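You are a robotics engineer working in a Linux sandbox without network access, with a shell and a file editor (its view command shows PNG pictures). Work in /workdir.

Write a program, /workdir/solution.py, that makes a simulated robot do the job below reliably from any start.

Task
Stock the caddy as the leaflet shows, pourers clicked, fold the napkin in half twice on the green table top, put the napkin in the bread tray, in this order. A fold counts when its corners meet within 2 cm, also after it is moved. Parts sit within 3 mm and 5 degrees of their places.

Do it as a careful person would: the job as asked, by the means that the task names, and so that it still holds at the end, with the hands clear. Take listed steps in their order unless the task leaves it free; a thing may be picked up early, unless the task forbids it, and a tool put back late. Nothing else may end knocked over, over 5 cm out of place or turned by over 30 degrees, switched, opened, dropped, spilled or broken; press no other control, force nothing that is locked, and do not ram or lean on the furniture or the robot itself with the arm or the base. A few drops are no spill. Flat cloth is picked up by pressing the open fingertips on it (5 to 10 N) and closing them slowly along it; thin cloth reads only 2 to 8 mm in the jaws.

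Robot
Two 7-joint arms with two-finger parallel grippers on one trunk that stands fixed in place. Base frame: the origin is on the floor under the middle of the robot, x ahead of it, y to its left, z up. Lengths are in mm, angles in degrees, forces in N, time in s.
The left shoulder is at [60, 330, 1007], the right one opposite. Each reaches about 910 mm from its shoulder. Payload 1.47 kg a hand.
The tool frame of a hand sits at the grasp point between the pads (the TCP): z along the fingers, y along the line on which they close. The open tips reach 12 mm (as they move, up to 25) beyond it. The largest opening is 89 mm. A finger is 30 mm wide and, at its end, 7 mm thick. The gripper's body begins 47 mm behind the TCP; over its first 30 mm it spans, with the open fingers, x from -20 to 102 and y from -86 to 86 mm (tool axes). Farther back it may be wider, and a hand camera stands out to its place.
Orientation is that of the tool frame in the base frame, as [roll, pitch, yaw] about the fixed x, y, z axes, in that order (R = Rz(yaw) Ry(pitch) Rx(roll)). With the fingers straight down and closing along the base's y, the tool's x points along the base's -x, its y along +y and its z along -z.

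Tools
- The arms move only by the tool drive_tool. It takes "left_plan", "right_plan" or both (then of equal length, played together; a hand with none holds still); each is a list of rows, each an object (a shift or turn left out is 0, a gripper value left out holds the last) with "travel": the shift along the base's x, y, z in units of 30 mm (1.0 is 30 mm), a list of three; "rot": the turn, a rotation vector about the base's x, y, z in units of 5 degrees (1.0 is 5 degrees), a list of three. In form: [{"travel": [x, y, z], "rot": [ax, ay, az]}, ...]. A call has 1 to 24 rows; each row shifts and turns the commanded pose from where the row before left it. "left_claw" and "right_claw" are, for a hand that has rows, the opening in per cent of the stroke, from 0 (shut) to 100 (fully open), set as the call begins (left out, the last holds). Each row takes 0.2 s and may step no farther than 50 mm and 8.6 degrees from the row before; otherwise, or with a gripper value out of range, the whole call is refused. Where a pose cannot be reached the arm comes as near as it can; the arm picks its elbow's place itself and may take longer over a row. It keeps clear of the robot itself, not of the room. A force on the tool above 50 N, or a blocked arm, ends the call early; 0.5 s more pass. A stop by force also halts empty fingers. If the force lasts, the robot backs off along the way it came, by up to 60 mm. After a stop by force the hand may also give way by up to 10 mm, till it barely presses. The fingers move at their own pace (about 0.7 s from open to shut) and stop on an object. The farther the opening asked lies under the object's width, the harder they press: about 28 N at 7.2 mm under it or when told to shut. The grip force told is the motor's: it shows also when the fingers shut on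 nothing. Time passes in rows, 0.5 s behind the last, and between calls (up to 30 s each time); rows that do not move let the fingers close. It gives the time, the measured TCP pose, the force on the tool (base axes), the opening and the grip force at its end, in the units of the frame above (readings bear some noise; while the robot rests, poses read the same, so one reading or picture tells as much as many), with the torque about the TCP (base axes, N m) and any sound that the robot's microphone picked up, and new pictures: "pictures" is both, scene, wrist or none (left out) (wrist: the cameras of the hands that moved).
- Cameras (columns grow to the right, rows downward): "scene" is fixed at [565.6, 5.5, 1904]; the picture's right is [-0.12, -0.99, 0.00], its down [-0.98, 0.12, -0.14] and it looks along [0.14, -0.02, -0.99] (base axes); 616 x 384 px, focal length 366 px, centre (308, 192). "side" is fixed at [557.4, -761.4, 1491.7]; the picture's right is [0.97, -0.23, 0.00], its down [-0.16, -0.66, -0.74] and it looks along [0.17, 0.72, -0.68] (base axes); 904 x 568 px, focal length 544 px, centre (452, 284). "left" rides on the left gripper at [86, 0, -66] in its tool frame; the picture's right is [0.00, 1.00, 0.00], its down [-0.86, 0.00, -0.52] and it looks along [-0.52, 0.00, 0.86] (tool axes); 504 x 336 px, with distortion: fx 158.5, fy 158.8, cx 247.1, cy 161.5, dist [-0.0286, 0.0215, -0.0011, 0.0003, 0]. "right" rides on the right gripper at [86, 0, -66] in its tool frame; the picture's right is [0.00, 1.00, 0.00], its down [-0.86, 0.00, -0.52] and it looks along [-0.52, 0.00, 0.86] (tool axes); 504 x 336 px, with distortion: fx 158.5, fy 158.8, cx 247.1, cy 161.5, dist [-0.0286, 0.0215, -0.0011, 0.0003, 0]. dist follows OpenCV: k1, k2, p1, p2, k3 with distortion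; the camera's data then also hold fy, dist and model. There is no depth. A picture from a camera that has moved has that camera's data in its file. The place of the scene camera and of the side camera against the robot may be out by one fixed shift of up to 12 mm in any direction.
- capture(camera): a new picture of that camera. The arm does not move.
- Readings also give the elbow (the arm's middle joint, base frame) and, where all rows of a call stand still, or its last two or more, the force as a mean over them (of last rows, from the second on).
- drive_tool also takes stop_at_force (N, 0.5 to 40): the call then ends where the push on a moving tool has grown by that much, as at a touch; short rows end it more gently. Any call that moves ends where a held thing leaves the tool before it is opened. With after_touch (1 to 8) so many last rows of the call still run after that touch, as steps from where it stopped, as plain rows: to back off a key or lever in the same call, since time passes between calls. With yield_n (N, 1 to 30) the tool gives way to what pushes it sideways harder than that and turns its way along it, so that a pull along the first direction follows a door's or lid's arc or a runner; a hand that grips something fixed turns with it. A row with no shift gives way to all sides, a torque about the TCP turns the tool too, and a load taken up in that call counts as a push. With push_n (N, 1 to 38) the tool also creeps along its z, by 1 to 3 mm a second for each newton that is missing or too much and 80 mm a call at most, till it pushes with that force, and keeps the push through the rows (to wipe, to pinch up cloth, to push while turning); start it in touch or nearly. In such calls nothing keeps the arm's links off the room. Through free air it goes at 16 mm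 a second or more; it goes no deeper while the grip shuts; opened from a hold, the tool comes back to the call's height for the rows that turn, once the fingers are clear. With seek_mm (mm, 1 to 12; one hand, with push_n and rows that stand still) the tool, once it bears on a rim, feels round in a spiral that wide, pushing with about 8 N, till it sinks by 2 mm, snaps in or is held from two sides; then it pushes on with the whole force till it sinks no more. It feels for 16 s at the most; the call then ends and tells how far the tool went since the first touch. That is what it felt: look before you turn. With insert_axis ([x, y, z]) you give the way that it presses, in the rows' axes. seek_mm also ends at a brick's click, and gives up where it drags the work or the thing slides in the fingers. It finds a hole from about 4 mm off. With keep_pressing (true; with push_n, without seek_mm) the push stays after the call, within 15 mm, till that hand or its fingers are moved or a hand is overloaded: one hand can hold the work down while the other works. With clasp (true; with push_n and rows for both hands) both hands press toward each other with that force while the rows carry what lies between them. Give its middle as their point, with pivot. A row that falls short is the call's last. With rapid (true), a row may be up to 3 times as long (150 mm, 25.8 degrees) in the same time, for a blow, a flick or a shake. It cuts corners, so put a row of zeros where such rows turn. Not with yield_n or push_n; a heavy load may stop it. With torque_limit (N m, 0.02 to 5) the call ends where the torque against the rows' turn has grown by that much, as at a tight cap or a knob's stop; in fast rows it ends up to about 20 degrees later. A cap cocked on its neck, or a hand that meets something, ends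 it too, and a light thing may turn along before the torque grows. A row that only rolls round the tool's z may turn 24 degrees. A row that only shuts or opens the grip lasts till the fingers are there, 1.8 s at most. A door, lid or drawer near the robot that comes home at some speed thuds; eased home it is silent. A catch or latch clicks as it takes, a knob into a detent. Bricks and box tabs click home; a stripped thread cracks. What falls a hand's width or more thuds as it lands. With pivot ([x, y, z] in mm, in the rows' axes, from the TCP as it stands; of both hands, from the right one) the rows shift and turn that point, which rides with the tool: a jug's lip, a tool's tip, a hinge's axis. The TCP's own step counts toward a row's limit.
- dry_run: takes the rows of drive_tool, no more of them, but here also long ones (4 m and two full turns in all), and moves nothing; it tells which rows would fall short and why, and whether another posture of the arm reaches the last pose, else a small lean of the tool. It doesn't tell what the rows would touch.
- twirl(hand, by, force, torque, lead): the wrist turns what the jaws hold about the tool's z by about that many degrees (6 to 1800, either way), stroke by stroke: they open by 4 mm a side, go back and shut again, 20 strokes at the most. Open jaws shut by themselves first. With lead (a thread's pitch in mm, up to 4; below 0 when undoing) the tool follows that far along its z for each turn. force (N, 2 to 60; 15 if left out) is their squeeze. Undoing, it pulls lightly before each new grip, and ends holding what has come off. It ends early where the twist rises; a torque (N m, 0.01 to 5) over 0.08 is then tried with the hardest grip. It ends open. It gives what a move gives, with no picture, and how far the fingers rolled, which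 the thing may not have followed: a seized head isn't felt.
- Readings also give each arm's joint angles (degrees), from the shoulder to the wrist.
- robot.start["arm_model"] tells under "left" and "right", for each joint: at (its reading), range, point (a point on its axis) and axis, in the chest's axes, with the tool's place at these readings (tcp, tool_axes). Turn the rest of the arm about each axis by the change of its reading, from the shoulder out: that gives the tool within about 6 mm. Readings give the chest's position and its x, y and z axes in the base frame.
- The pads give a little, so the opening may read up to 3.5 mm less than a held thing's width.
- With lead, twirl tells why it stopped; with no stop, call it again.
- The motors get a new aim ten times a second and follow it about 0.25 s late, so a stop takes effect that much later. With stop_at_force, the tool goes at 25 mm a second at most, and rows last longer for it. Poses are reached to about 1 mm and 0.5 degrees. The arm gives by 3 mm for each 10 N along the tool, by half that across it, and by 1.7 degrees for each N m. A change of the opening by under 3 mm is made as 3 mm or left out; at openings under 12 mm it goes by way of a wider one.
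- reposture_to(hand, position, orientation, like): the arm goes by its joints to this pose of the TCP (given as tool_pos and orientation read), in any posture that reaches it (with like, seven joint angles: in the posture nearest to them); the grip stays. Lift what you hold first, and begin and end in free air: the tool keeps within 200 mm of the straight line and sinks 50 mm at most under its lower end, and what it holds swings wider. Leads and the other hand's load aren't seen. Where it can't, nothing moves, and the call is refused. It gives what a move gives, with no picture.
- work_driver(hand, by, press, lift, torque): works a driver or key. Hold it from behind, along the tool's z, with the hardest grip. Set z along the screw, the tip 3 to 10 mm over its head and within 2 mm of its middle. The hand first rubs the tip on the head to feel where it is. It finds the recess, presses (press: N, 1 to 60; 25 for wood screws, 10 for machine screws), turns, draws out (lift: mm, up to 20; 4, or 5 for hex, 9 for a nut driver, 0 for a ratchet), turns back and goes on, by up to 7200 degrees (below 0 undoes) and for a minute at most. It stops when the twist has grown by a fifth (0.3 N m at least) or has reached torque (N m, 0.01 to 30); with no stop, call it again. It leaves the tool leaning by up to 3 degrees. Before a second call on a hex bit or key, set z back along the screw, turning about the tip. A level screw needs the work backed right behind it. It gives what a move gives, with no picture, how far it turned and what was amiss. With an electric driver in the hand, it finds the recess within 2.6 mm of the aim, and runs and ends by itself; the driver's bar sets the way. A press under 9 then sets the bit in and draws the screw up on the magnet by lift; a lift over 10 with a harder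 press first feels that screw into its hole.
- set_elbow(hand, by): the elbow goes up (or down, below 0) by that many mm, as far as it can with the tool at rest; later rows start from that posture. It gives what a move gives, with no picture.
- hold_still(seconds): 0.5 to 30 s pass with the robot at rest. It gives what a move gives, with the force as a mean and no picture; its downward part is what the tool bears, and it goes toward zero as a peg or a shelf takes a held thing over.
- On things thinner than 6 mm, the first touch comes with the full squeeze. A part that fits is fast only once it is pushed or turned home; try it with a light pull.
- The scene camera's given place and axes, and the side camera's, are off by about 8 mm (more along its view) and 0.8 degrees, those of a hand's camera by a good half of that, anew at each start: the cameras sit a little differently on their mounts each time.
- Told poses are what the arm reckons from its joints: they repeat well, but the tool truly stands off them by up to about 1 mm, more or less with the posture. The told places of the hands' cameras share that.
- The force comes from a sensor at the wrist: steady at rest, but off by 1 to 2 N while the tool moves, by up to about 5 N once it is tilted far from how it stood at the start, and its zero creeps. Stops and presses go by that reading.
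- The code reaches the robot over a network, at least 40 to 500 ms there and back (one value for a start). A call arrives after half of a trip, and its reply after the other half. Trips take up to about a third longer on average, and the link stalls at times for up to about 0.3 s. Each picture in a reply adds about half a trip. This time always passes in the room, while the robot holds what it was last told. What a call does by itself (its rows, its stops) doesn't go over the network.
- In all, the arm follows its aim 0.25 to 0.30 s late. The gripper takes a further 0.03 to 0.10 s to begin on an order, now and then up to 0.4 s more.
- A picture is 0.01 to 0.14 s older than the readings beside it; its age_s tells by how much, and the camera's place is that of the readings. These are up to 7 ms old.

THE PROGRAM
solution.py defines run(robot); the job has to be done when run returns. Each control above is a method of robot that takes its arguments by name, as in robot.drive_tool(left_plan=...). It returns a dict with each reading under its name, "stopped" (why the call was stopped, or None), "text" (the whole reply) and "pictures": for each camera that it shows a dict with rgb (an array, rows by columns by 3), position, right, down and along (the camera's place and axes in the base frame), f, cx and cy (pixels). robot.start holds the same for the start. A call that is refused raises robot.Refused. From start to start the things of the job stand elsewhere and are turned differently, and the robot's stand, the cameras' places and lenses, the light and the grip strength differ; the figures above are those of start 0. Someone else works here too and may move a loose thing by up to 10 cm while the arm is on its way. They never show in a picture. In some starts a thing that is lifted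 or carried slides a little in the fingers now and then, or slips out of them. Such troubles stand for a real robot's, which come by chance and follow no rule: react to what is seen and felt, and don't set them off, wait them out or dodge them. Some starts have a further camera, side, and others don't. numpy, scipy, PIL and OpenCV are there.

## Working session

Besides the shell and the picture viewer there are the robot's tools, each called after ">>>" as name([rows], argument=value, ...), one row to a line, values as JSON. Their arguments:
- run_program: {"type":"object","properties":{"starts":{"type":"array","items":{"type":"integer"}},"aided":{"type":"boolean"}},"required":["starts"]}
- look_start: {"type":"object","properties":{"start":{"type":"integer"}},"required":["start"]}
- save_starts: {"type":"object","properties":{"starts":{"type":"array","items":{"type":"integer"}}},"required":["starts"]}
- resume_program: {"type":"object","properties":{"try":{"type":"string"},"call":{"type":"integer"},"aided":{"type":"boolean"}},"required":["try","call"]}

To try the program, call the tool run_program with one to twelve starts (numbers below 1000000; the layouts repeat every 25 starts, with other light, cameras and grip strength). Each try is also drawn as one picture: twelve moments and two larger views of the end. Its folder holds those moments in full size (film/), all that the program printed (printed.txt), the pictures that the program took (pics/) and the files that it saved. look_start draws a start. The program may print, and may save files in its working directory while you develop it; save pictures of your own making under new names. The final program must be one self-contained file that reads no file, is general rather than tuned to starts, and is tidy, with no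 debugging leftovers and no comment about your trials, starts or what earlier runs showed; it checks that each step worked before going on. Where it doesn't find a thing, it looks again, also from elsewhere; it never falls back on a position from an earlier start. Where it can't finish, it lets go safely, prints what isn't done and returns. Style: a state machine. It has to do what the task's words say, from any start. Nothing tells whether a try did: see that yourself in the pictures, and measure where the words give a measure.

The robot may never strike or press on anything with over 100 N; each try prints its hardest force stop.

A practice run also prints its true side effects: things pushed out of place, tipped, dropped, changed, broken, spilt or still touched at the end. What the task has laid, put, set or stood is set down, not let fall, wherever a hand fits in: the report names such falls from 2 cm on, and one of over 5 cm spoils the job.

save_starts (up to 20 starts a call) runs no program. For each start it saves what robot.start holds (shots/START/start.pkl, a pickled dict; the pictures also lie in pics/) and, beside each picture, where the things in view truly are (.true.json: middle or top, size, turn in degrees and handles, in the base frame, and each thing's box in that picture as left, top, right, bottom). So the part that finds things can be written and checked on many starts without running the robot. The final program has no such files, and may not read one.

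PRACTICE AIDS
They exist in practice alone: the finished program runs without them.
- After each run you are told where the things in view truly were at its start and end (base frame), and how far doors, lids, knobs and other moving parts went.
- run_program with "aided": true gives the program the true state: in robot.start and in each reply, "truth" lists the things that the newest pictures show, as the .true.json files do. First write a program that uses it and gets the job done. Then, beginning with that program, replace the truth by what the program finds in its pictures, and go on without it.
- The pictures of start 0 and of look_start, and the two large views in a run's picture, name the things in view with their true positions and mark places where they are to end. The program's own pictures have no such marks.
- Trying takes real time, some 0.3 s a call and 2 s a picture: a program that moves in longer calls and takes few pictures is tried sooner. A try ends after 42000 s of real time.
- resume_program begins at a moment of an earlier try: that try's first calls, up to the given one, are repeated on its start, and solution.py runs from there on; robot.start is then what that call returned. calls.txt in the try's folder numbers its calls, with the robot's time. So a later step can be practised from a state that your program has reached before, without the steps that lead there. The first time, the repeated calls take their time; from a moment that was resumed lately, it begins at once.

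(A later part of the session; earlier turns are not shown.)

```bash
cd /workdir; cat src/c_vision.py
```

```text
# ---------------------------------------------------------------- pictures

# log(R/G), log(B/G) and log(G) against the table's green, and the spread of each
COLOURS = {
    "green": ((0.0, 0.0, -0.1), (0.07, 0.07, 0.30)),
    "yellow": ((0.37, -1.0, 0.15), (0.10, 0.30, 0.35)),
    "red": ((0.72, 0.17, -1.0), (0.20, 0.10, 0.40)),
    "blue": ((-0.25, 0.62, -0.6), (0.20, 0.17, 0.35)),
    "wood": ((0.54, -0.25, -0.3), (0.11, 0.11, 0.40)),
    "white": ((0.22, 0.13, 0.30), (0.07, 0.07, 0.35)),
    "black": ((0.17, 0.12, -1.1), (0.10, 0.10, 0.35)),
}


def sample(image, pixels):
    pixels = np.asarray(pixels, np.float32)
    return cv2.remap(image, pixels[..., 0], pixels[..., 1], cv2.INTER_LINEAR, borderMode=cv2.BORDER_REPLICATE)


def disc(radius):
    size = 2 * int(round(radius)) + 1
    return cv2.getStructuringElement(cv2.MORPH_ELLIPSE, (size, size))


def box_corners(middle, half):
    return middle + half * np.array(list(itertools.product((-1, 1), repeat=3)))


class View:
    """A hand camera's picture. The mount is that camera's shift and turn against its told pose."""

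    def __init__(self, picture, mount, tool, gap):
        u, _, vt = np.linalg.svd(np.column_stack([picture["right"], picture["down"], picture["along"]]))
        self.told = Pose(picture["position"], u @ vt)
        self.focal = vec(picture["f"], picture.get("fy", picture["f"]))
        self.centre = vec(picture["cx"], picture["cy"]) - 0.5
        self.dist = np.array(picture.get("dist", np.zeros(5)), float)
        self.tool, self.gap = tool, gap
        self.set_mount(mount)
        rgb = np.asarray(picture["rgb"], np.float32) + 4
        self.size = vec(rgb.shape[1], rgb.shape[0])
        red, green, blue = cv2.split(rgb)
        table = (green > 1.05 * red) & (green > 1.03 * blue) & (green > 50)
        self.tone = rgb / np.median(rgb[table] if table.any() else rgb.reshape(-1, 3), axis=0)

    def set_mount(self, mount):
        self.pose = self.told @ Pose(mount[:3], Rotation.from_rotvec(mount[3:], degrees=True).as_matrix())

    @cached_property
    def colours(self):
        """For each colour, how surely each pixel has it."""
        red, green, blue = cv2.split(np.log(cv2.GaussianBlur(self.tone, (0, 0), 0.6)))
        shade = np.dstack([red - green, blue - green, green])
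        odds = [(1 + (((shade - np.float32(mean)) / np.float32(spread)) ** 2).sum(2) / 4) ** -4
                for mean, spread in COLOURS.values()]
        return dict(zip(COLOURS, odds / sum(odds)))

    def colour(self, names):
        return sum(self.colours[name] for name in names.split())

    @cached_property
    def contrast(self):
        """Brightness and two colour differences, in which edges are sought."""
        red, green, blue = cv2.split(self.tone)
        return np.dstack([green, 2 * (red - green), 2 * (blue - green)])

    @cached_property
    def grain(self):
        """The direction and the clearness of the edge at each pixel, whichever of its sides is the lighter."""
        smooth = cv2.GaussianBlur(np.sqrt(self.tone), (0, 0), 0.8)
        x, y = cv2.Sobel(smooth, -1, 1, 0), cv2.Sobel(smooth, -1, 0, 1)
        xx, xy, yy = (x * x).sum(2), (x * y).sum(2), (y * y).sum(2)
        return np.dstack([xx - yy, 2 * xy]) / (xx + yy + 0.0225)[..., None]

    def project(self, points):
        local = self.pose.local(points)
        depth = np.maximum(local[..., 2], 0.3 * np.linalg.norm(local, axis=-1))
        x, y = local[..., 0] / depth, local[..., 1] / depth
        k1, k2, p1, p2, k3 = self.dist
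        rr = x * x + y * y
        gain = 1 + rr * (k1 + rr * (k2 + rr * k3))
        return self.centre + self.focal * np.stack([x * gain + 2 * p1 * x * y + p2 * (rr + 2 * x * x),
                                                    y * gain + p1 * (rr + 2 * y * y) + 2 * p2 * x * y], -1)

    def across(self, points, ways):
        """The picture's directions across lines that run those ways."""
        return unit(self.project(points + ways) - self.project(points))[:, ::-1] * (1, -1)

    def inside(self, pixels, margin=3):
        return ((pixels > margin) & (pixels < self.size - 1 - margin)).all(-1)

    def cover(self, hulls, grow=0):
        """The pixels that those convex bodies take up."""
        mask = np.zeros(self.tone.shape[:2], np.uint8)
        for hull in hulls:
            cv2.fillConvexPoly(mask, cv2.convexHull(np.round(self.project(hull) * 8).astype(np.int32)), 1, shift=3)
        return cv2.dilate(mask, disc(grow)) > 0

    def hand(self):
        """The pixels that the camera's own hand takes up."""
        return self.cover([self.tool.apply(box_corners(middle, half))
                           for middle, half in zip(*hand_boxes(self.gap)) if abs(middle[0]) < 1 and middle[2] > -100], 3)

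    def hidden(self, parts):
        return self.hand() | self.cover([hull for part in parts for hull in part.hulls()], 2)

    def rim(self, hulls):
        """Points on the outline of a group of convex bodies, and the outward direction in the picture at each."""
        rings = []
        for hull in hulls:
            pixels = self.project(hull).astype(np.float32)
            order = cv2.convexHull(pixels, returnPoints=False).ravel()
            rings.append((hull[np.r_[order, order[0]]], pixels[np.r_[order, order[0]]]))
        points, normals = [], []
        for ring, pixels in rings:
            length = np.r_[0, np.cumsum(np.linalg.norm(np.diff(pixels, axis=0), axis=1))]
            stops = np.linspace(0, length[-1], int(np.clip(length[-1] / 1.5, 16, 120)), endpoint=False)
            spots = np.column_stack([np.interp(stops, length, column) for column in ring.T])
            here = self.project(spots)
            outward = unit(np.roll(here, -1, 0) - np.roll(here, 1, 0))[:, ::-1] * (1, -1)
            free = [all(cv2.pointPolygonTest(other, tuple(pixel), False) < 0 for _, other in rings if other is not pixels)
                    for pixel in here + 1.5 * outward]
            points.append(spots[free])
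            normals.append(outward[free])
        return np.vstack(points), np.vstack(normals)

    def edges(self, pixels, normals, reach):
        """The clearest edge across each pixel, within reach: where it lies and how strong it is."""
        steps = np.arange(-reach - 1, reach + 1.01, 0.25)
        lines = pixels[:, None] + steps[:, None] * normals[:, None]
        sideways = (normals[:, ::-1] * (1, -1))[:, None]
        profile = sum(sample(self.contrast, lines + k * sideways) for k in (-0.8, 0, 0.8)) / 3
        slope = np.linalg.norm(profile[:, 6:] - profile[:, :-6], axis=2)
        steps = steps[3:-3]
        peaks = (slope[:, 1:-1] >= slope[:, :-2]) & (slope[:, 1:-1] > slope[:, 2:])
        merit = peaks * np.sqrt(slope[:, 1:-1]) * np.exp(-0.5 * (steps[1:-1] / reach) ** 2)
        best, rows = merit.argmax(1) + 1, np.arange(len(pixels))
        before, peak, after = (slope[rows, best + k] for k in (-1, 0, 1))
        fine = np.clip((before - after) / np.minimum(before - 2 * peak + after, -1e-9), -1, 1) / 8
        return pixels + (steps[best] + fine)[:, None] * normals, peak * peaks.any(1)


def fit_edges(sights, place, start, spread, reaches):
    """Draws a model's edges onto those of the pictures.

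    A sight is a view, the pixels to leave out, and a function that gives the edges seen of a model at a pose,
    as points and directions across them. place(x) gives that pose for each sight. The unknowns x keep near
    their start by their spread. Returns x, the number of edge points that agree and the number in sight.
    """
    x = np.array(start, float)
    for reach in reaches:
        matches, strong = [], []
        for (view, mask, trace), pose in zip(sights, place(x)):
            points, normals = trace(view, pose)
            pixels = view.project(points)
            clear = view.inside(pixels) & (sample(mask.view(np.uint8), pixels[None])[0] == 0)
            found, strength = view.edges(pixels, normals, reach)
            weight = np.clip(strength / 0.15 - 0.3, 0, 1)
            matches.append((view, pose.local(points[clear]), found[clear], (normals * weight[:, None])[clear]))
            strong += list(weight[clear] > 0.2)

        def misfit(y):
            return np.concatenate([((view.project(moved.apply(points)) - found) * across).sum(1)
                                   for (view, points, found, across), moved in zip(matches, place(y))]
                                  + [0.3 * (y - start) / spread])

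        result = least_squares(misfit, x, loss="cauchy", f_scale=max(0.3, reach / 5), max_nfev=12, xtol=1e-5)
        x = result.x
    return x, int(np.sum(np.abs(result.fun[:-len(x)])[strong] < 0.8)) if strong else 0, len(strong)


class Chart:
    """A grid over a level stretch, onto which pictures are laid."""

    def __init__(self, low, high, cell):
        self.cell = cell
        self.grid = np.stack(np.meshgrid(*(np.arange(a, b, cell) for a, b in zip(low, high))), -1)

    def lay(self, view, image, z):
        pixels = view.project(np.dstack([self.grid, np.full(self.grid.shape[:2], z)]))
        return sample(np.float32(image), pixels) * view.inside(pixels)

    def place(self, cells):
        return self.grid[0, 0] + self.cell * np.asarray(cells, float)

    def cells(self, points):
        return (points[..., :2] - self.grid[0, 0]) / self.cell


# ---------------------------------------------------------------- finding the caddy

# Straight runs of a finger's outline, from the middle of its pad's front edge, in the tool's axes.
FINGER_OUTLINE = (((-15, 0.6, -30), (-15, 0.6, -3)), ((-12, 0.6, 0), (12, 0.6, 0)),
                  ((15, 3, 0.2), (15, 7, 0.2)), ((15, 8, -2), (15, 8, -10)))


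def caddy_edges(view, caddy):
    """The rims of the wells, and those edges of the top that stand out against the table."""
    ring = circle(36)
    points = [vec(x, y, 0) + r * ring for x, y, r in WELLS.values()]
    outward = [ring] * len(WELLS)
    eye, half = caddy.local(view.pose.p), CADDY_SIZE * (0.5, 0.5, 0)
    for side in (vec(1, 0, 0), vec(-1, 0, 0), vec(0, 1, 0), vec(0, -1, 0)):
        drop = 0 if side @ (eye - side * half) < 0 else CADDY_SIZE[2]
        points.append((side + np.outer(np.linspace(-0.9, 0.9, 24), np.cross(UP, side))) * (half + 0.3) - drop * UP)
        outward.append(np.tile(side, (24, 1)))
    points, outward = caddy.apply(np.vstack(points)), np.vstack(outward) @ caddy.R.T
    return points, view.across(points, np.cross(UP, outward))


def finger_edges(view, tool):
    """The outline of the fingertips."""
    corner = vec(0, view.gap / 2, tip_reach(view.gap))
    runs = [np.linspace(a, b, 12) + corner for a, b in FINGER_OUTLINE]
    points = np.vstack([run * (1, side, 1) for run in runs for side in (1, -1)])
    ways = np.vstack([np.tile(unit(run[-1] - run[0]) * (1, side, 1), (len(run), 1)) for run in runs for side in (1, -1)])
    return tool.apply(points), view.across(tool.apply(points), ways @ tool.R.T)


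def fit_caddy(view, caddy, parts=(), reaches=(4, 2.5, 1.5)):
    """The caddy's pose near the given one, the edge points that agree and those that could be seen."""
    def place(x):
        return [standing(caddy.p + vec(x[:2], 0), caddy.yaw + x[2])]
    x, agree, seen = fit_edges([(view, view.hidden(parts), caddy_edges)], place, np.zeros(3), vec(3, 3, 2), reaches)
    return place(x)[0], agree, seen


def wooden_blocks(view, z, chart):
    """The middle, the short and the long side and the short side's heading of each wide wooden patch."""
    wood = np.uint8(chart.lay(view, view.colour("wood"), z) > 0.5)
    wood = cv2.morphologyEx(cv2.morphologyEx(wood, cv2.MORPH_CLOSE, disc(12 / chart.cell)),
                            cv2.MORPH_OPEN, disc(25 / chart.cell))
    for contour in cv2.findContours(wood, cv2.RETR_EXTERNAL, cv2.CHAIN_APPROX_NONE)[0]:
        middle, (a, b), angle = cv2.minAreaRect(contour)
        yield chart.place(middle), min(a, b) * chart.cell, max(a, b) * chart.cell, angle + 90 * (a > b)


def find_caddy(view, z, parts=(), z_known=True):
    """The caddy's pose from one picture, or None. Where z is only a guess, the caddy's size corrects it."""
    best, most = None, 80
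    for middle, short, long, heading in wooden_blocks(view, z, Chart((380, -700), (1100, 500), 2.0)):
        scale = CADDY_SIZE[1] / long
        if abs(math.log(scale)) < 0.3 and 0.55 < short / long < 0.85:
            top = view.pose.p + (1 if z_known else scale) * (vec(middle, z) - view.pose.p)
            for yaw in (heading, heading + 180):
                caddy, agree, _ = fit_caddy(view, standing(top, yaw), parts, (5, 3, 2, 1.5))
                if agree > most:
                    best, most = caddy, agree
    return best


def track_caddy(view, caddy, parts):
    """The caddy's pose now, sought ever farther from where it stood; None if the picture doesn't settle it."""
    def fit(start):
        moved = [Part(part.kind, start @ caddy.inverse() @ part.pose) if part.seated else part for part in parts]
        return fit_caddy(view, start, moved)

    pose, agree, seen = fit(caddy)
    if seen < 60:
        return None
    if agree < 0.8 * seen:
        shifts = np.vstack([np.zeros(3), 5 * circle(6), 11 * circle(12)])
        pose, agree, seen = max((fit(caddy.shifted(shift)) for shift in shifts), key=lambda result: result[1])
    return pose if agree > max(0.65 * seen, 55) else find_caddy(view, caddy.p[2], parts)


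def calibrate(views, caddy, spread):
    """Fits the camera's mount to the caddy, whose x, y, z and yaw are free by their spread, and to the fingers."""
    def place(x):
        for view in views:
            view.set_mount(x[:6])
        return [standing(caddy.p + x[6:9], caddy.yaw + x[9])] * len(views) + [view.tool for view in views]

    sights, spread = [(view, view.hand(), caddy_edges) for view in views], vec(5, 5, 8, 0.6, 0.6, 0.6, spread)
    x = fit_edges(sights, place, np.zeros(10), spread, (6, 5, 4, 2.5))[0]
    sights += [(view, view.cover([]), finger_edges) for view in views]
    x, agree, seen = fit_edges(sights, place, x, spread, (6, 5, 4, 2.5, 2, 1.5))
    return x[:6], place(x)[0], agree / max(seen, 1)


# ---------------------------------------------------------------- finding the parts

WITHIN_REACH = ((440, -660), (940, 300))
# In the order in which they are sought: slices of each part as z, radius and the colours that may cover it.
MARKS = {
    "oil bottle": ((6, 21, "yellow"), (55, 21, "yellow"), (95, 7, "yellow")),
    "vinegar bottle": ((6, 21, "red"), (55, 21, "red"), (95, 7, "red")),
    "toothpick pot": ((4, 14, "blue"), (20, 14, "blue"), (33, 14, "blue wood")),
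    "table number": ((5, 9, "wood"), (25, 7, "wood"), (54, 7, "wood")),
    "salt shaker": ((5, 17, "white"), (35, 17, "white"), (62, 13, "white")),
    "pepper shaker": ((5, 17, "black white"), (35, 17, "black white"), (62, 13, "white")),
    "number stand": ((17, 14, "white"), (119, 5, "white")),
    "toothpick cover": ((33, 16, "white"),),
    "pourer": ((3, 11, "black"), (13, 11, "black white")),
}
# Glossy flanks mirror the table and toothpicks are ragged, so only these pieces show a clean outline.
CLEAN_PIECES = {
    "number stand": Shape((((17, 14), (9, 20)), ((5.6, 119), (5.6, 120)))),
    "toothpick cover": Shape((((17.2, 32), (17.2, 33)),)),
    "toothpick pot": Shape((((15, 0), (15, 36)),)),
    "pepper shaker": Shape((((15, 55), (15, 62), (11, 65)),)),
    "vinegar bottle": Shape((((20.5, 0), (22, 45), (22, 62), (20.5, 68), (17, 75), (7.5, 84)), BOTTLE.pieces[1])),
}


def clean_hulls(part):
    if part.inverted:
        return [hull - part.shape.height * UP + UP for hull in CLEAN_PIECES[part.kind].hulls()]
    return (part.shape if part.fallen else CLEAN_PIECES.get(part.kind, part.shape)).hulls()


def in_front(view, part, others):
    """Those of the others that may hide the part."""
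    def distance(thing):
        return np.linalg.norm((thing.pose.p - view.pose.p)[:2])
    return [other for other in others if other is not part
            and other.top[2] > part.pose.p[2] + 30 and distance(other) < distance(part) + 10]


def fit_part(views, part, others, spread=(3, 3, 0.01), reaches=(4, 2.5, 1.5, 1.5)):
    """The part's pose near its present one, and the share of its outline that the pictures bear out."""
    hulls = clean_hulls(part)

    def place(x):
        return [Pose(part.pose.p + x[:3], spin("z", x[3]) @ part.pose.R)] * len(views)

    def trace(view, pose):
        return view.rim([pose.apply(hull) for hull in hulls])

    x, agree, seen = fit_edges([(view, view.hidden(in_front(view, part, others)), trace) for view in views], place,
                               np.zeros(4), vec(spread, 10 if part.shape.plate or part.fallen else 0.01), reaches)
    return place(x)[0], agree / max(seen, 20)


def likeness(view, part, others, names=None):
    """The share of the part's place in the picture that has those colours, or its own; None if little shows."""
    marks = MARKS[part.kind]
    hulls = [part.pose.apply(hull) for hull in clean_hulls(part)]
    mask = view.cover(hulls) & ~view.hidden(in_front(view, part, others))
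    return view.colour(names or marks[len(marks) // 2][2])[mask].mean() if mask.sum() > 60 else None


def grip_likeness(first, view, shape, held):
    """How well the edges of a held part lie as they did in the first picture, up to 1."""
    skin = shape.skin(0.7)
    skin = skin[np.abs(skin[:, 1]) < shape.width / 2 - 1.5] * vec(1.04, 1, 1)
    skin = skin[np.argsort(np.linalg.norm((first.tool @ held).apply(skin) - first.pose.p, axis=1))]
    pixels, nearest = np.unique(np.round(first.project((first.tool @ held).apply(skin))), axis=0, return_index=True)
    slides = np.array(list(itertools.product((-0.8, 0, 0.8), (0,), (0, -1, -2))))
    before = sample(first.grain, pixels[None])
    after = sample(view.grain, view.project((view.tool @ held).apply(skin[nearest] + slides[:, None])))
    return np.max((after * before).sum((1, 2)) / np.sqrt((after ** 2).sum((1, 2)) * (before ** 2).sum() + 1e-9))


def open_ground(view, table, known):
    """The pixels in which a loose part may be sought: not the hand, not a known part, nothing large."""
    scale = view.focal[0] / (view.pose.p[2] - table)
    large = cv2.morphologyEx(np.uint8(view.colour("green") < 0.5), cv2.MORPH_OPEN, disc(42 * scale))
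    return ~view.hidden(known) & (cv2.dilate(large, disc(2)) == 0)


def darkness(views, part, z):
    """The share of black among the black and white of a shaker, at that height over its foot."""
    black = white = 1.0
    for view in views:
        flank = view.cover([part.pose.apply(np.vstack([14 * circle(16) + (z + k) * UP for k in (-3, 3)]))]) & ~view.hand()
        black += view.colour("black")[flank].sum()
        white += view.colour("white")[flank].sum() / 2
    return black / (black + white)


def right_shaker(views, part):
    """False where a shaker's foot is too dark for the salt, or no darker than the pepper's cap."""
    if part.shape is not SHAKER:
        return True
    foot, cap = darkness(views, part, 5), darkness(views, part, 59)
    return foot > max(0.25, cap) if part.kind == "pepper shaker" else foot < 0.25


def candidates(views, grounds, kind, table, chart):
    """The places at which the pictures agree best on an upright part of that kind, with their scores."""
    score = 0
    for z, radius, names in MARKS[kind]:
        kernel = np.float32(disc(radius / chart.cell))
        votes, voters = (cv2.filter2D(sum(chart.lay(view, vote(view) * ground, table + z)
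                                          for view, ground in zip(views, grounds)), -1, kernel / kernel.sum())
                         for vote in (lambda view: 2 * view.colour(names) - 1, lambda view: 1))
        score = score + votes / (voters + 0.7) / len(MARKS[kind])
    for _ in range(3):
        _, best, _, cell = cv2.minMaxLoc(score)
        if best > 0.15:
            yield best, vec(chart.place(cell), table)
        score = score * (np.linalg.norm(chart.grid - chart.place(cell), axis=2) > 25)


def find_upright(views, grounds, kind, levels, chart, others):
    """The part of that kind that stands at one of those levels, or None."""
    best, most = None, 1.05
    for score, place in itertools.chain(*(candidates(views, grounds, kind, level, chart) for level in levels)):
        part = Part(kind, standing(place))
        if part.shape.plate:
            part = max((Part(kind, standing(place, yaw)) for yaw in range(-90, 90, 10)),
                       key=lambda turned: sum(likeness(view, turned, others) or 0 for view in views))
        part.pose, share = fit_part(views, part, others)
        if score + 1.5 * share > most and right_shaker(views, part):
            best, most = part, score + 1.5 * share
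    return best


def all_colours(kind):
    """The colours in which a part may show, with its shaded side."""
    return " ".join({"black", *(name for *_, names in MARKS[kind] for name in names.split())})


def lying_candidates(views, grounds, kind, level, chart):
    """The ways of lying in which a part of that kind best fills a patch of its colours."""
    z = lying(kind, 0, level * UP).middle[2]
    votes, voters = (sum(chart.lay(view, vote(view) * ground, z) for view, ground in zip(views, grounds))
                     for vote in (lambda view: view.colour(all_colours(kind)), lambda view: 1))
    headings, scores = range(0, 360, 6), []
    for heading in headings:
        inside = np.zeros((51, 51), np.uint8)
        for hull in lying(kind, heading, np.zeros(3)).hulls():
            cv2.fillConvexPoly(inside, cv2.convexHull(np.int32(8 * (hull[:, :2] / chart.cell + 25))), 1, shift=3)
        own, beside = (cv2.filter2D(votes, -1, kernel / kernel.sum()) / (cv2.filter2D(voters, -1, kernel / kernel.sum()) + 0.3)
                       for kernel in (inside, cv2.dilate(inside, disc(2)) - inside))
        scores.append(own - beside)
    scores = np.array(scores)
    for _ in range(7):
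        turn, row, column = np.unravel_index(scores.argmax(), scores.shape)
        if scores.max() > 0.25:
            yield from (lying(kind, headings[turn] + flip, vec(chart.grid[row, column], level)) for flip in (0, 180))
        scores = scores * (np.linalg.norm(chart.grid - chart.grid[row, column], axis=2) > 35)


def filling(views, grounds, part):
    """How exactly the part fills a patch of its colours, up to 1."""
    filled, area = 0.0, 30.0
    for view, ground in zip(views, grounds):
        colour = view.colour(all_colours(part.kind))
        core = view.cover([part.pose.apply(hull) for hull in clean_hulls(part)]) & ground
        beside = view.cover(part.hulls(), 14) & ~view.cover(part.hulls(), 1) & ground
        filled += colour[core].sum()
        area += core.sum() + colour[beside].sum()
    return filled / area


def find_any_way(views, grounds, kind, levels, chart, others):
    """The part of that kind that stands at one of those levels or lies on the first, or None."""
    best, most = None, 1.0
    for part in filter(None, [find_upright(views, grounds, kind, levels, chart, others),
                              *lying_candidates(views, grounds, kind, levels[0], chart)]):
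        part.pose, share = fit_part(views, part, others)
        merit = share + filling(views, grounds, part)
        if merit > most and right_shaker(views, part):
            best, most = part, merit
    return best


def cover_pose(view, cover):
    """Tells from straight above how the cover rests.

    Its top is smooth. Its flank shows streaks along the axis, and a groove near the mouth. Its inside is neither.
    """
    place = vec(cover.middle[:2], cover.floor)
    face = view.cover([place + cover.shape.height * UP + 13 * circle(16)])
    shade = cv2.GaussianBlur(np.log(view.tone[..., 1]), (0, 0), 0.8)
    slope = np.column_stack([*np.nonzero(face), np.ones(face.sum())])
    if np.std(shade[face] - slope @ np.linalg.lstsq(slope, shade[face], rcond=None)[0]) < 0.09:
        return standing(place)
    streaks = view.grain[face].mean(0)
    if np.linalg.norm(streaks) < 0.3:
        return resting(cover.kind, spin("y", 180), place).pose
    heading = bearing(view.pose.R @ towards(bearing(streaks) / 2 + 90))
    pose = fit_part([view], lying(cover.kind, heading, place), [])[0]
    arc = cover.shape.radius * circle(48)[18:31]
    rings = [sample(shade, view.project(pose.apply(arc + z * UP))[None]).mean() for z in range(2, 32)]
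    dips = np.convolve(rings, (1, 0, 0, -2, 0, 0, 1), "valid")
    return pose if dips[:7].max() > dips[-7:].max() else pose @ Pose(cover.shape.height * UP, spin("x", 180))


def survey(views, caddy, wanted, known, find):
    """Finds parts of the wanted kinds on the table. A kind that isn't seen is left out."""
    table, chart = caddy.p[2] - CADDY_SIZE[2], Chart(*WITHIN_REACH, 3.0)
    grounds = [open_ground(view, table, known) for view in views]
    found = []
    for kind in sorted(wanted, key=list(MARKS).index):
        part = find(views, grounds, kind, [table], chart, known + found)
        if part and not over_caddy(caddy, part):
            found.append(part)
            grounds = [ground & ~view.cover(part.hulls(), 2) for view, ground in zip(views, grounds)]
    return found


def find_on_caddy(views, caddy, kind, known):
    """The part of that kind that rests on the caddy's top or stands in a well, or None."""
    chart = Chart(caddy.p[:2] - CADDY_SIZE[:2] / 2 - 15, caddy.p[:2] + CADDY_SIZE[:2] / 2 + 15, 3.0)
    part = find_any_way(views, [~view.hidden(known) for view in views], kind,
                        [caddy.p[2], caddy.p[2] - WELL_DEPTH], chart, known)
    return part if part and over_caddy(caddy, part) else None


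def still_there(views, part, others):
    pose, share = fit_part(views, part, others)
    return share > 0.45 and np.linalg.norm(pose.p - part.pose.p) < 4


def find_closely(views, caddy, part, others):
    """How a part rests at about its known place, by pictures of which the first is from straight above; or None."""
    grounds = [~view.hidden(others) if over_caddy(caddy, part) else open_ground(view, part.floor, others) for view in views]
    found = find_any_way(views, grounds, part.kind, [part.floor], Chart(part.middle[:2] - 90, part.middle[:2] + 90, 2.5), others)
    if found and found.kind == "toothpick cover":
        found.pose = cover_pose(views[0], found)
        found.pose = fit_part(views, found, others)[0]
    return found


def bare_spots(views, table, known, centre):
    """A few places with bare table round them, the roomiest first, at an easy distance from the centre."""
    chart = Chart(*WITHIN_REACH, 6.0)
    clear = [~view.hidden(known) for view in views]
    green, seen = (sum(chart.lay(view, vote(view) * mask, table) for view, mask in zip(views, clear))
                   for vote in (lambda view: view.colour("green"), lambda view: 1))
    room = cv2.distanceTransform(np.uint8(green > 0.5 * seen + 0.1), cv2.DIST_L2, 5) * chart.cell
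    worth = np.minimum(room, 90) - np.maximum(np.abs(np.linalg.norm(chart.grid - centre[:2], axis=2) - 590) - 30, 0)
    spots = []
    while len(spots) < 5 and worth.max() > 35:
        spots.append(vec(chart.place(cv2.minMaxLoc(worth)[3]), table))
        worth = worth * (np.linalg.norm(chart.grid - spots[-1][:2], axis=2) > 50)
    return spots
```

```bash
cd /workdir; cat src/d_arms.py src/e_plan.py src/e_right.py
```

```text
# ---------------------------------------------------------------- the arms

STROKE = 89.0
PAD_WIDTH, PAD_LENGTH = 30.0, 37.0
CAMERA_IN_TOOL = vec(86, 0, -66)
LEVEL_TILT = 31.0          # the tilt at which a hand camera looks straight down
SHOULDERS = {"left": vec(60, 330, 1007), "right": vec(60, -330, 1007)}
WRIST_BACK, WRIST_OFFSET, ARM_LENGTH = 300.0, 76.0, 625.0
EASY_POSTURE = [0, -5, 0, 105, 0, 75, 0]
GIVE = 1.0                 # how far the aim lies beyond the tool, in mm for each N that it pushes with
SPLAY = 0.13               # the share of that by which the tool creeps outwards under a downward push


def facing(heading, tilt):
    """Fingers down, their tips and the camera swung towards the heading."""
    return spin("z", heading) @ spin("y", -tilt) @ np.diag([1.0, -1.0, -1.0])


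def tip_reach(gap):
    """How far the fingertips stand beyond the TCP; they swing on 55 mm links."""
    return math.sqrt(55.0 ** 2 - (gap / 2 - 9) ** 2) - 30.3


def camera_at(place, heading=0.0, tilt=LEVEL_TILT):
    R = facing(heading, tilt)
    return Pose(place - R @ CAMERA_IN_TOOL, R)


def rest_pose(hand):
    return Pose(vec(480, SHOULDERS[hand][1], 1080), facing(0, 0))


def hand_boxes(gap):
    """The hand as boxes in the tool frame: their middles and half sizes."""
    tip, face = tip_reach(gap), gap / 2
    boxes = [(-22, 22, -45, 45, -75, -47), (-38, 38, -52, 52, -210, -75), (-58, -36, -20, 20, -138, -88),
             (70, 108, -15, 15, -98, -58), (35, 85, -8, 8, -140, -80)]
    for inner, outer, back, front in ((face, face + 7, tip - 12, tip), (face, face + 11, tip - 38, tip - 12),
                                      (face, face + 19, tip - 47, tip - 38), (face, face + 33, tip - 61, tip - 47),
                                      (20, max(face + 41, 55), -100, tip - 61)):
        boxes += [(-15, 15, inner, outer, back, front), (-15, 15, -outer, -inner, back, front)]
    boxes = np.array(boxes, float).reshape(-1, 3, 2)
    return boxes.mean(2), np.ptp(boxes, axis=2) / 2


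class Arms:
    """Moves the hands along straight legs, always from their measured poses."""

    def __init__(self, robot):
        self.robot = robot
        self.reply = robot.start
        self.mounts = {hand: np.zeros(6) for hand in SHOULDERS}
        self.clicked = False

    def pose(self, hand):
        return Pose(self.reply[hand + "_tool_pos"], spin("xyz", self.reply[hand + "_orientation"]))

    def gap(self, hand):
        return self.reply[hand + "_finger_gap"]

    def force(self, hand):
        return np.array(self.reply[hand + "_ft_force"], float)

    def rows(self, ways, step, turn):
        rows = {hand: [] for hand in ways}
        here = {hand: self.pose(hand) for hand in ways}
        for poses in zip(*ways.values()):
            legs = {hand: (to.p - here[hand].p, turn_between(here[hand].R, to.R))
                    for hand, to in zip(ways, poses)}
            count = max(1, *(math.ceil(max(np.linalg.norm(shift) / step, np.linalg.norm(rot) / turn))
                             for shift, rot in legs.values()))
            for hand, (shift, rot) in legs.items():
                rows[hand] += [{"travel": (shift / count / 30).tolist(), "rot": (rot / count / 5).tolist()}] * count
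            here = dict(zip(ways, poses))
        return rows

    def drive(self, rows, gap=None, **options):
        claws = {} if gap is None else {hand + "_claw": float(np.clip(100 * gap / STROKE, 0, 100)) for hand in rows}
        for first in range(0, len(next(iter(rows.values()))), 24):
            plans = {hand + "_plan": plan[first:first + 24] for hand, plan in rows.items()}
            self.reply = self.robot.drive_tool(**plans, **claws, **options)
            self.clicked |= any(sound in str(self.reply.get("heard")) for sound in ("snap", "click"))
            if self.reply["stopped"]:
                break
        return self.reply["stopped"]

    def move_both(self, ways, step=45.0, turn=8.0, **options):
        """Gives the reason for which the move was stopped, or None."""
        return self.drive(self.rows(ways, step, turn), **options)

    def move(self, hand, *poses, **options):
        return self.move_both({hand: poses}, **options)

    def shift(self, hand, by, **options):
        return self.move(hand, self.pose(hand).shifted(by), **options)

    def stay(self, *hands, rows=1, **options):
        return self.drive({hand: [{"travel": [0, 0, 0]}] * rows for hand in hands}, **options)

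    def reached(self, hand, pose, within=4.0):
        return np.linalg.norm(pose.p - self.pose(hand).p) < within

    def settle(self, hand, pose):
        """Takes up what the last move left over."""
        for _ in range(2):
            if self.reached(hand, pose, 0.3) and np.linalg.norm(turn_between(self.pose(hand).R, pose.R)) < 0.3:
                break
            self.move(hand, pose)

    def downwards(self, hand):
        """The way to push so that the tool presses straight down."""
        return unit(-UP - SPLAY * towards(bearing(self.pose(hand).p - SHOULDERS[hand])))

    def ease(self, hand, rise=0.0):
        """Takes the push off what the tool bears on, and rises by that much."""
        self.shift(hand, rise * UP - max(0.0, self.force(hand)[2] - 1) * GIVE * self.downwards(hand), step=10)

    def can_reach(self, hand, *poses):
        reply = self.robot.dry_run(**{hand + "_plan": self.rows({hand: poses}, 2000, 360)[hand]})
        return "fall short" not in reply["text"]

    def look(self, hand, *poses, **options):
        """A picture from the last of the poses, taken at rest."""
        rows = self.rows({hand: poses}, 45.0, 8.0)[hand]
        if self.drive({hand: rows + [{"travel": [0, 0, 0]}]}, **options):
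            self.stay(hand)
        picture = self.robot.capture(camera=hand)["pictures"][hand]
        return View(picture, self.mounts[hand], self.pose(hand), self.gap(hand))

    def wound_up(self, hand):
        """Whether the arm has drifted from its easy posture, so that its joints may run to their ends."""
        angles = self.reply[hand + "_joint angles"]
        return (np.abs(angles[::2]) > (35, 35, 120, 120)).any() or angles[1] < -30 or angles[5] < -10

    def reposture(self, hand, pose=None, like=EASY_POSTURE):
        """Goes by the joints. Where that way is refused, the elbow first comes half way round, higher up."""
        def go(to, angles):
            try:
                self.reply = self.robot.reposture_to(
                    hand=hand, position=to.p.tolist(), like=list(angles),
                    orientation=Rotation.from_matrix(to.R).as_euler("xyz", degrees=True).tolist())
            except self.robot.Refused:
                return False
            return True

        pose = pose or rest_pose(hand)
        for tries in range(4):
            if go(pose, like):
                return
            now = np.array(self.reply[hand + "_joint angles"], float)
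            halfway = (now + (np.array(like) - now) * vec([0.5] * 6, 0)).tolist()
            if not go(self.pose(hand).shifted(30 * UP), halfway) or tries > 1:
                self.move(hand, self.pose(hand).blend(rest_pose(hand), 0.5))
        raise Trouble(f"could not bring the {hand} arm into posture")


# ---------------------------------------------------------------- planning a grasp

AMPLE = 9.0                # more room than this is worth nothing
TILTS = (25, 32, 40, 48)
OPENING = 12.0             # the jaws' opening over a part's width, to take it
RELEASE = 7.0              # and to let it go


def grasp_frame(shape, heading, tilt):
    """The tool's pose against the foot of an upright part whose axis runs through the pads' middle."""
    R = facing(heading, tilt)
    middle = shape.grip_low + PAD_WIDTH / 2 * abs(R[2, 0]) + PAD_LENGTH / 2 * abs(R[2, 2])
    return Pose(middle * UP - R[:, 2] * (tip_reach(shape.width) - PAD_LENGTH / 2), R)


def hand_room(poses, gap, points):
    """The least distance between the hand at any of the poses and the points."""
    middles, halves = hand_boxes(gap)
    local = np.vstack([pose.local(points) for pose in poses])
    local = local[(np.abs(local - vec(25, 0, -90)) < vec(110, 110, 140)).all(1)].astype(np.float32)
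    least = 20.0
    for middle, half in zip(middles, halves):
        if len(local):
            outside = np.abs(local - middle) - half
            distance = np.linalg.norm(np.maximum(outside, 0), axis=1) + np.minimum(outside.max(1), 0)
            least = min(least, distance.min())
    return least


def load_room(feet, shape, points):
    """The least distance between an upright part with its foot at any of those places and the points."""
    offsets = points[None] - np.array(feet)[:, None]
    beside = np.linalg.norm(offsets[..., :2], axis=2) - shape.radius
    return float(np.maximum(beside, -offsets[..., 2]).min(initial=20.0))


def strain(hand, pose):
    """How far the pose stretches the arm; at 1 it is nearly straight."""
    x, y, z = pose.local(SHOULDERS[hand])
    return math.hypot(math.hypot(x, y) - WRIST_OFFSET, z + WRIST_BACK) / ARM_LENGTH


def along(poses, spacing):
    """Poses at about that spacing along straight legs."""
    dense = [poses[0]]
    for a, b in zip(poses, poses[1:]):
        length = max(np.linalg.norm(b.p - a.p), 2 * np.linalg.norm(turn_between(a.R, b.R)))
        dense += [a.blend(b, s) for s in np.linspace(0, 1, 2 + int(length / spacing))[1:]]
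    return dense


@dataclass
class Plan:
    room: float
    worth: float
    tilt: float
    pick_heading: float
    place_heading: float
    way_out: list          # shifts from the seat, along which the hand comes and goes


def pick_options(hand, part, tilt, others):
    """For each heading from which the part can be taken: its worth, the room left and the heading."""
    shape = part.shape
    outward = bearing(part.pose.p - SHOULDERS[hand])
    headings = [part.pose.yaw] if shape.plate else outward + np.arange(-90, 91, 10)
    for heading in headings:
        pose = grasp_frame(shape, heading, tilt).shifted(part.pose.p)
        if strain(hand, pose) < 1:
            room = hand_room([pose.shifted(z * UP) for z in (0, 10, 25, 50, 80)], shape.width + OPENING, others)
            yield min(room, AMPLE) - abs(wrap(heading - outward)) / 45, room, heading


def place_options(hand, shape, seat, depth, tilt, others):
    """The same for setting a part on its seat, with the way that the hand takes."""
    turns = [0] if shape.plate else np.arange(-45, 46, 9)
    for turn, back in itertools.product(turns, (0, 45)):
        heading = seat.yaw + turn
        pose = grasp_frame(shape, heading, tilt).shifted(seat.p)
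        clear = (depth + 10) * UP
        way = [clear, clear + 55 * UP - back * towards(heading), clear + 110 * UP - back * towards(heading)]
        if strain(hand, pose) < 1:
            poses = along([pose] + [pose.shifted(shift) for shift in way], 12)
            room = min(hand_room(poses, shape.width + RELEASE, others),
                       load_room([seat.p + p.p - pose.p for p in poses if p.p[2] >= pose.p[2] + clear[2]],
                                 shape, others))
            yield min(room, AMPLE) - abs(turn) / 45 - back / 90, room, heading, way


def plan_transfer(hand, part, seat, depth, others):
    """The ways to bring the part to its seat, each with its own tilt, the roomiest first."""
    plans = []
    for tilt in TILTS:
        pick = max(pick_options(hand, part, tilt, others), key=lambda o: o[0], default=None)
        place = max(place_options(hand, part.shape, seat, depth, tilt, others), key=lambda o: o[0], default=None)
        if pick and place:
            worth = min(pick[0], place[0]) + 0.3 * max(pick[0], place[0]) - abs(tilt - 35) / 15
            plans.append(Plan(min(pick[1], place[1]), worth, tilt, pick[2], place[2], place[3]))
    return sorted(plans, key=lambda plan: -plan.worth)


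def carry_height(start, end, shape, held, others):
    """The lowest height of the TCP at which hand and part pass safely over everything between two poses."""
    for z in np.arange(max(start.p[2] + 15, end.p[2]), start.p[2] + 300, 12):
        poses = along([start.at_height(z), end.at_height(z)], 15)
        if min(hand_room(poses[1:-1] or poses, shape.width, others),
               load_room([(pose @ held).p for pose in poses], shape, others)) > AMPLE:
            break
    return z


# ---------------------------------------------------------------- planning how to right a fallen part

STANDING_TILT = 62.0       # the hand's tilt as it stands a part up; flatter, its body would touch the table
TURN_LEFT = 15.0           # a part as tall as it is wide is let go with that lean, and settles by itself


def with_tips_at(place, R, gap):
    return Pose(place - R[:, 2] * tip_reach(gap), R)


def lying_grip(part, heading, tilt, aside=0.0):
    """The tool's pose across a lying part, with the fingertips just off the table; aside is along the part."""
    R, middle = facing(heading, tilt), part.pose.apply((part.shape.grip_low + PAD_WIDTH / 2 + aside) * UP)
    return with_tips_at(vec(middle[:2], part.floor + 2 + PAD_WIDTH / 2 * abs(R[2, 0])), R, part.shape.width)


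def lying_tilt(shape, lean):
    """The hand's tilt on a part that lies at that lean, with the grip in which it is stood up."""
    return STANDING_TILT - lean + TURN_LEFT * 2 * shape.pieces[0][0][0] / shape.height


def turning_grips(part):
    """The grips that stand a lying part up or lay an inverted one down, each with the hand's tilt at the end."""
    shape = part.shape
    if part.inverted:
        for heading in (0, 25, -25, 50, -50, 75, -75):
            tips = vec(part.middle[:2], part.floor + 18) + (shape.radius - 11) * towards(heading)
            yield with_tips_at(tips, facing(heading, STANDING_TILT), shape.width), lying_tilt(shape, 90)
    else:
        yield lying_grip(part, bearing(part.pose.R[:, 2]), lying_tilt(shape, part.pose.lean)), STANDING_TILT


def moving_grips(part):
    """The same for grips that only bring a fallen part to where there is room to turn it."""
    shape = part.shape
    if part.inverted:
        for tilt, heading in itertools.product((0, 25, 45), range(-90, 91, 15)):
            yield grasp_frame(shape, heading, tilt).shifted(vec(part.middle[:2], part.floor)), tilt
    else:
        for aside, tilt, turn in itertools.product((0, -0.2, 0.2), (0, 15, -15, 30, -30, 45, 60), (0, 180, 15, -15, 165, 195)):
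            yield lying_grip(part, bearing(part.pose.R[:, 2]) + turn, tilt, aside * shape.height), tilt


def grip_room(hand, pose, shape, others):
    """The room for the open hand on its way down to that pose; none if it is out of reach."""
    if strain(hand, pose) > 0.98:
        return 0.0
    return hand_room([pose.shifted(z * UP) for z in (0, 15, 40, 80)], shape.width + OPENING, others)


def set_downs(hand, part, held, tilt, spots, others):
    """The tool's poses that set the part down at one of the spots, so that it can be taken again."""
    def roomy(pose):
        return grip_room(hand, pose, part.shape, others) > AMPLE / 2

    for spot, turn in itertools.product(spots, (0, 30, -30, 60, -60, 90, -90, 120, -120)):
        put = resting(part.kind, facing(bearing(spot - SHOULDERS[hand]) + turn, tilt) @ held.R, spot)
        tool = put.pose @ held.inverse()
        if roomy(tool) and (not put.fallen or any(roomy(grip) for grip, _ in turning_grips(put))):
            yield tool


def swing_height(start, end, part, held, others):
    """The lowest height of the TCP at which the hand can turn the part over between two poses."""
    tree, skin = cKDTree(others), held.apply(part.shape.skin())
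    for z in np.arange(max(start.p[2], end.p[2]) + 15, part.floor + 330, 15):
        poses = along([start.at_height(z), end.at_height(z)], 15)
        load = np.vstack([pose.apply(skin) for pose in poses])
        if min(hand_room(poses, part.shape.width, others), tree.query(load)[0].min(), load[:, 2].min() - part.floor) > AMPLE:
            break
    return z


def plan_righting(hand, part, spots, others):
    """Ways to move a fallen part on towards standing, the best first: the tool's poses from grip to release."""
    everything = np.vstack([others, part.skin()])
    for grip, tilt in itertools.chain(turning_grips(part), moving_grips(part)):
        if grip_room(hand, grip, part.shape, everything) > 1:
            held = grip.inverse() @ part.pose
            for end in itertools.islice(set_downs(hand, part, held, tilt, spots, others), 4):
                z = swing_height(grip, end, part, held, others)
                yield [grip, grip.at_height(z), end.at_height(z), end]
```

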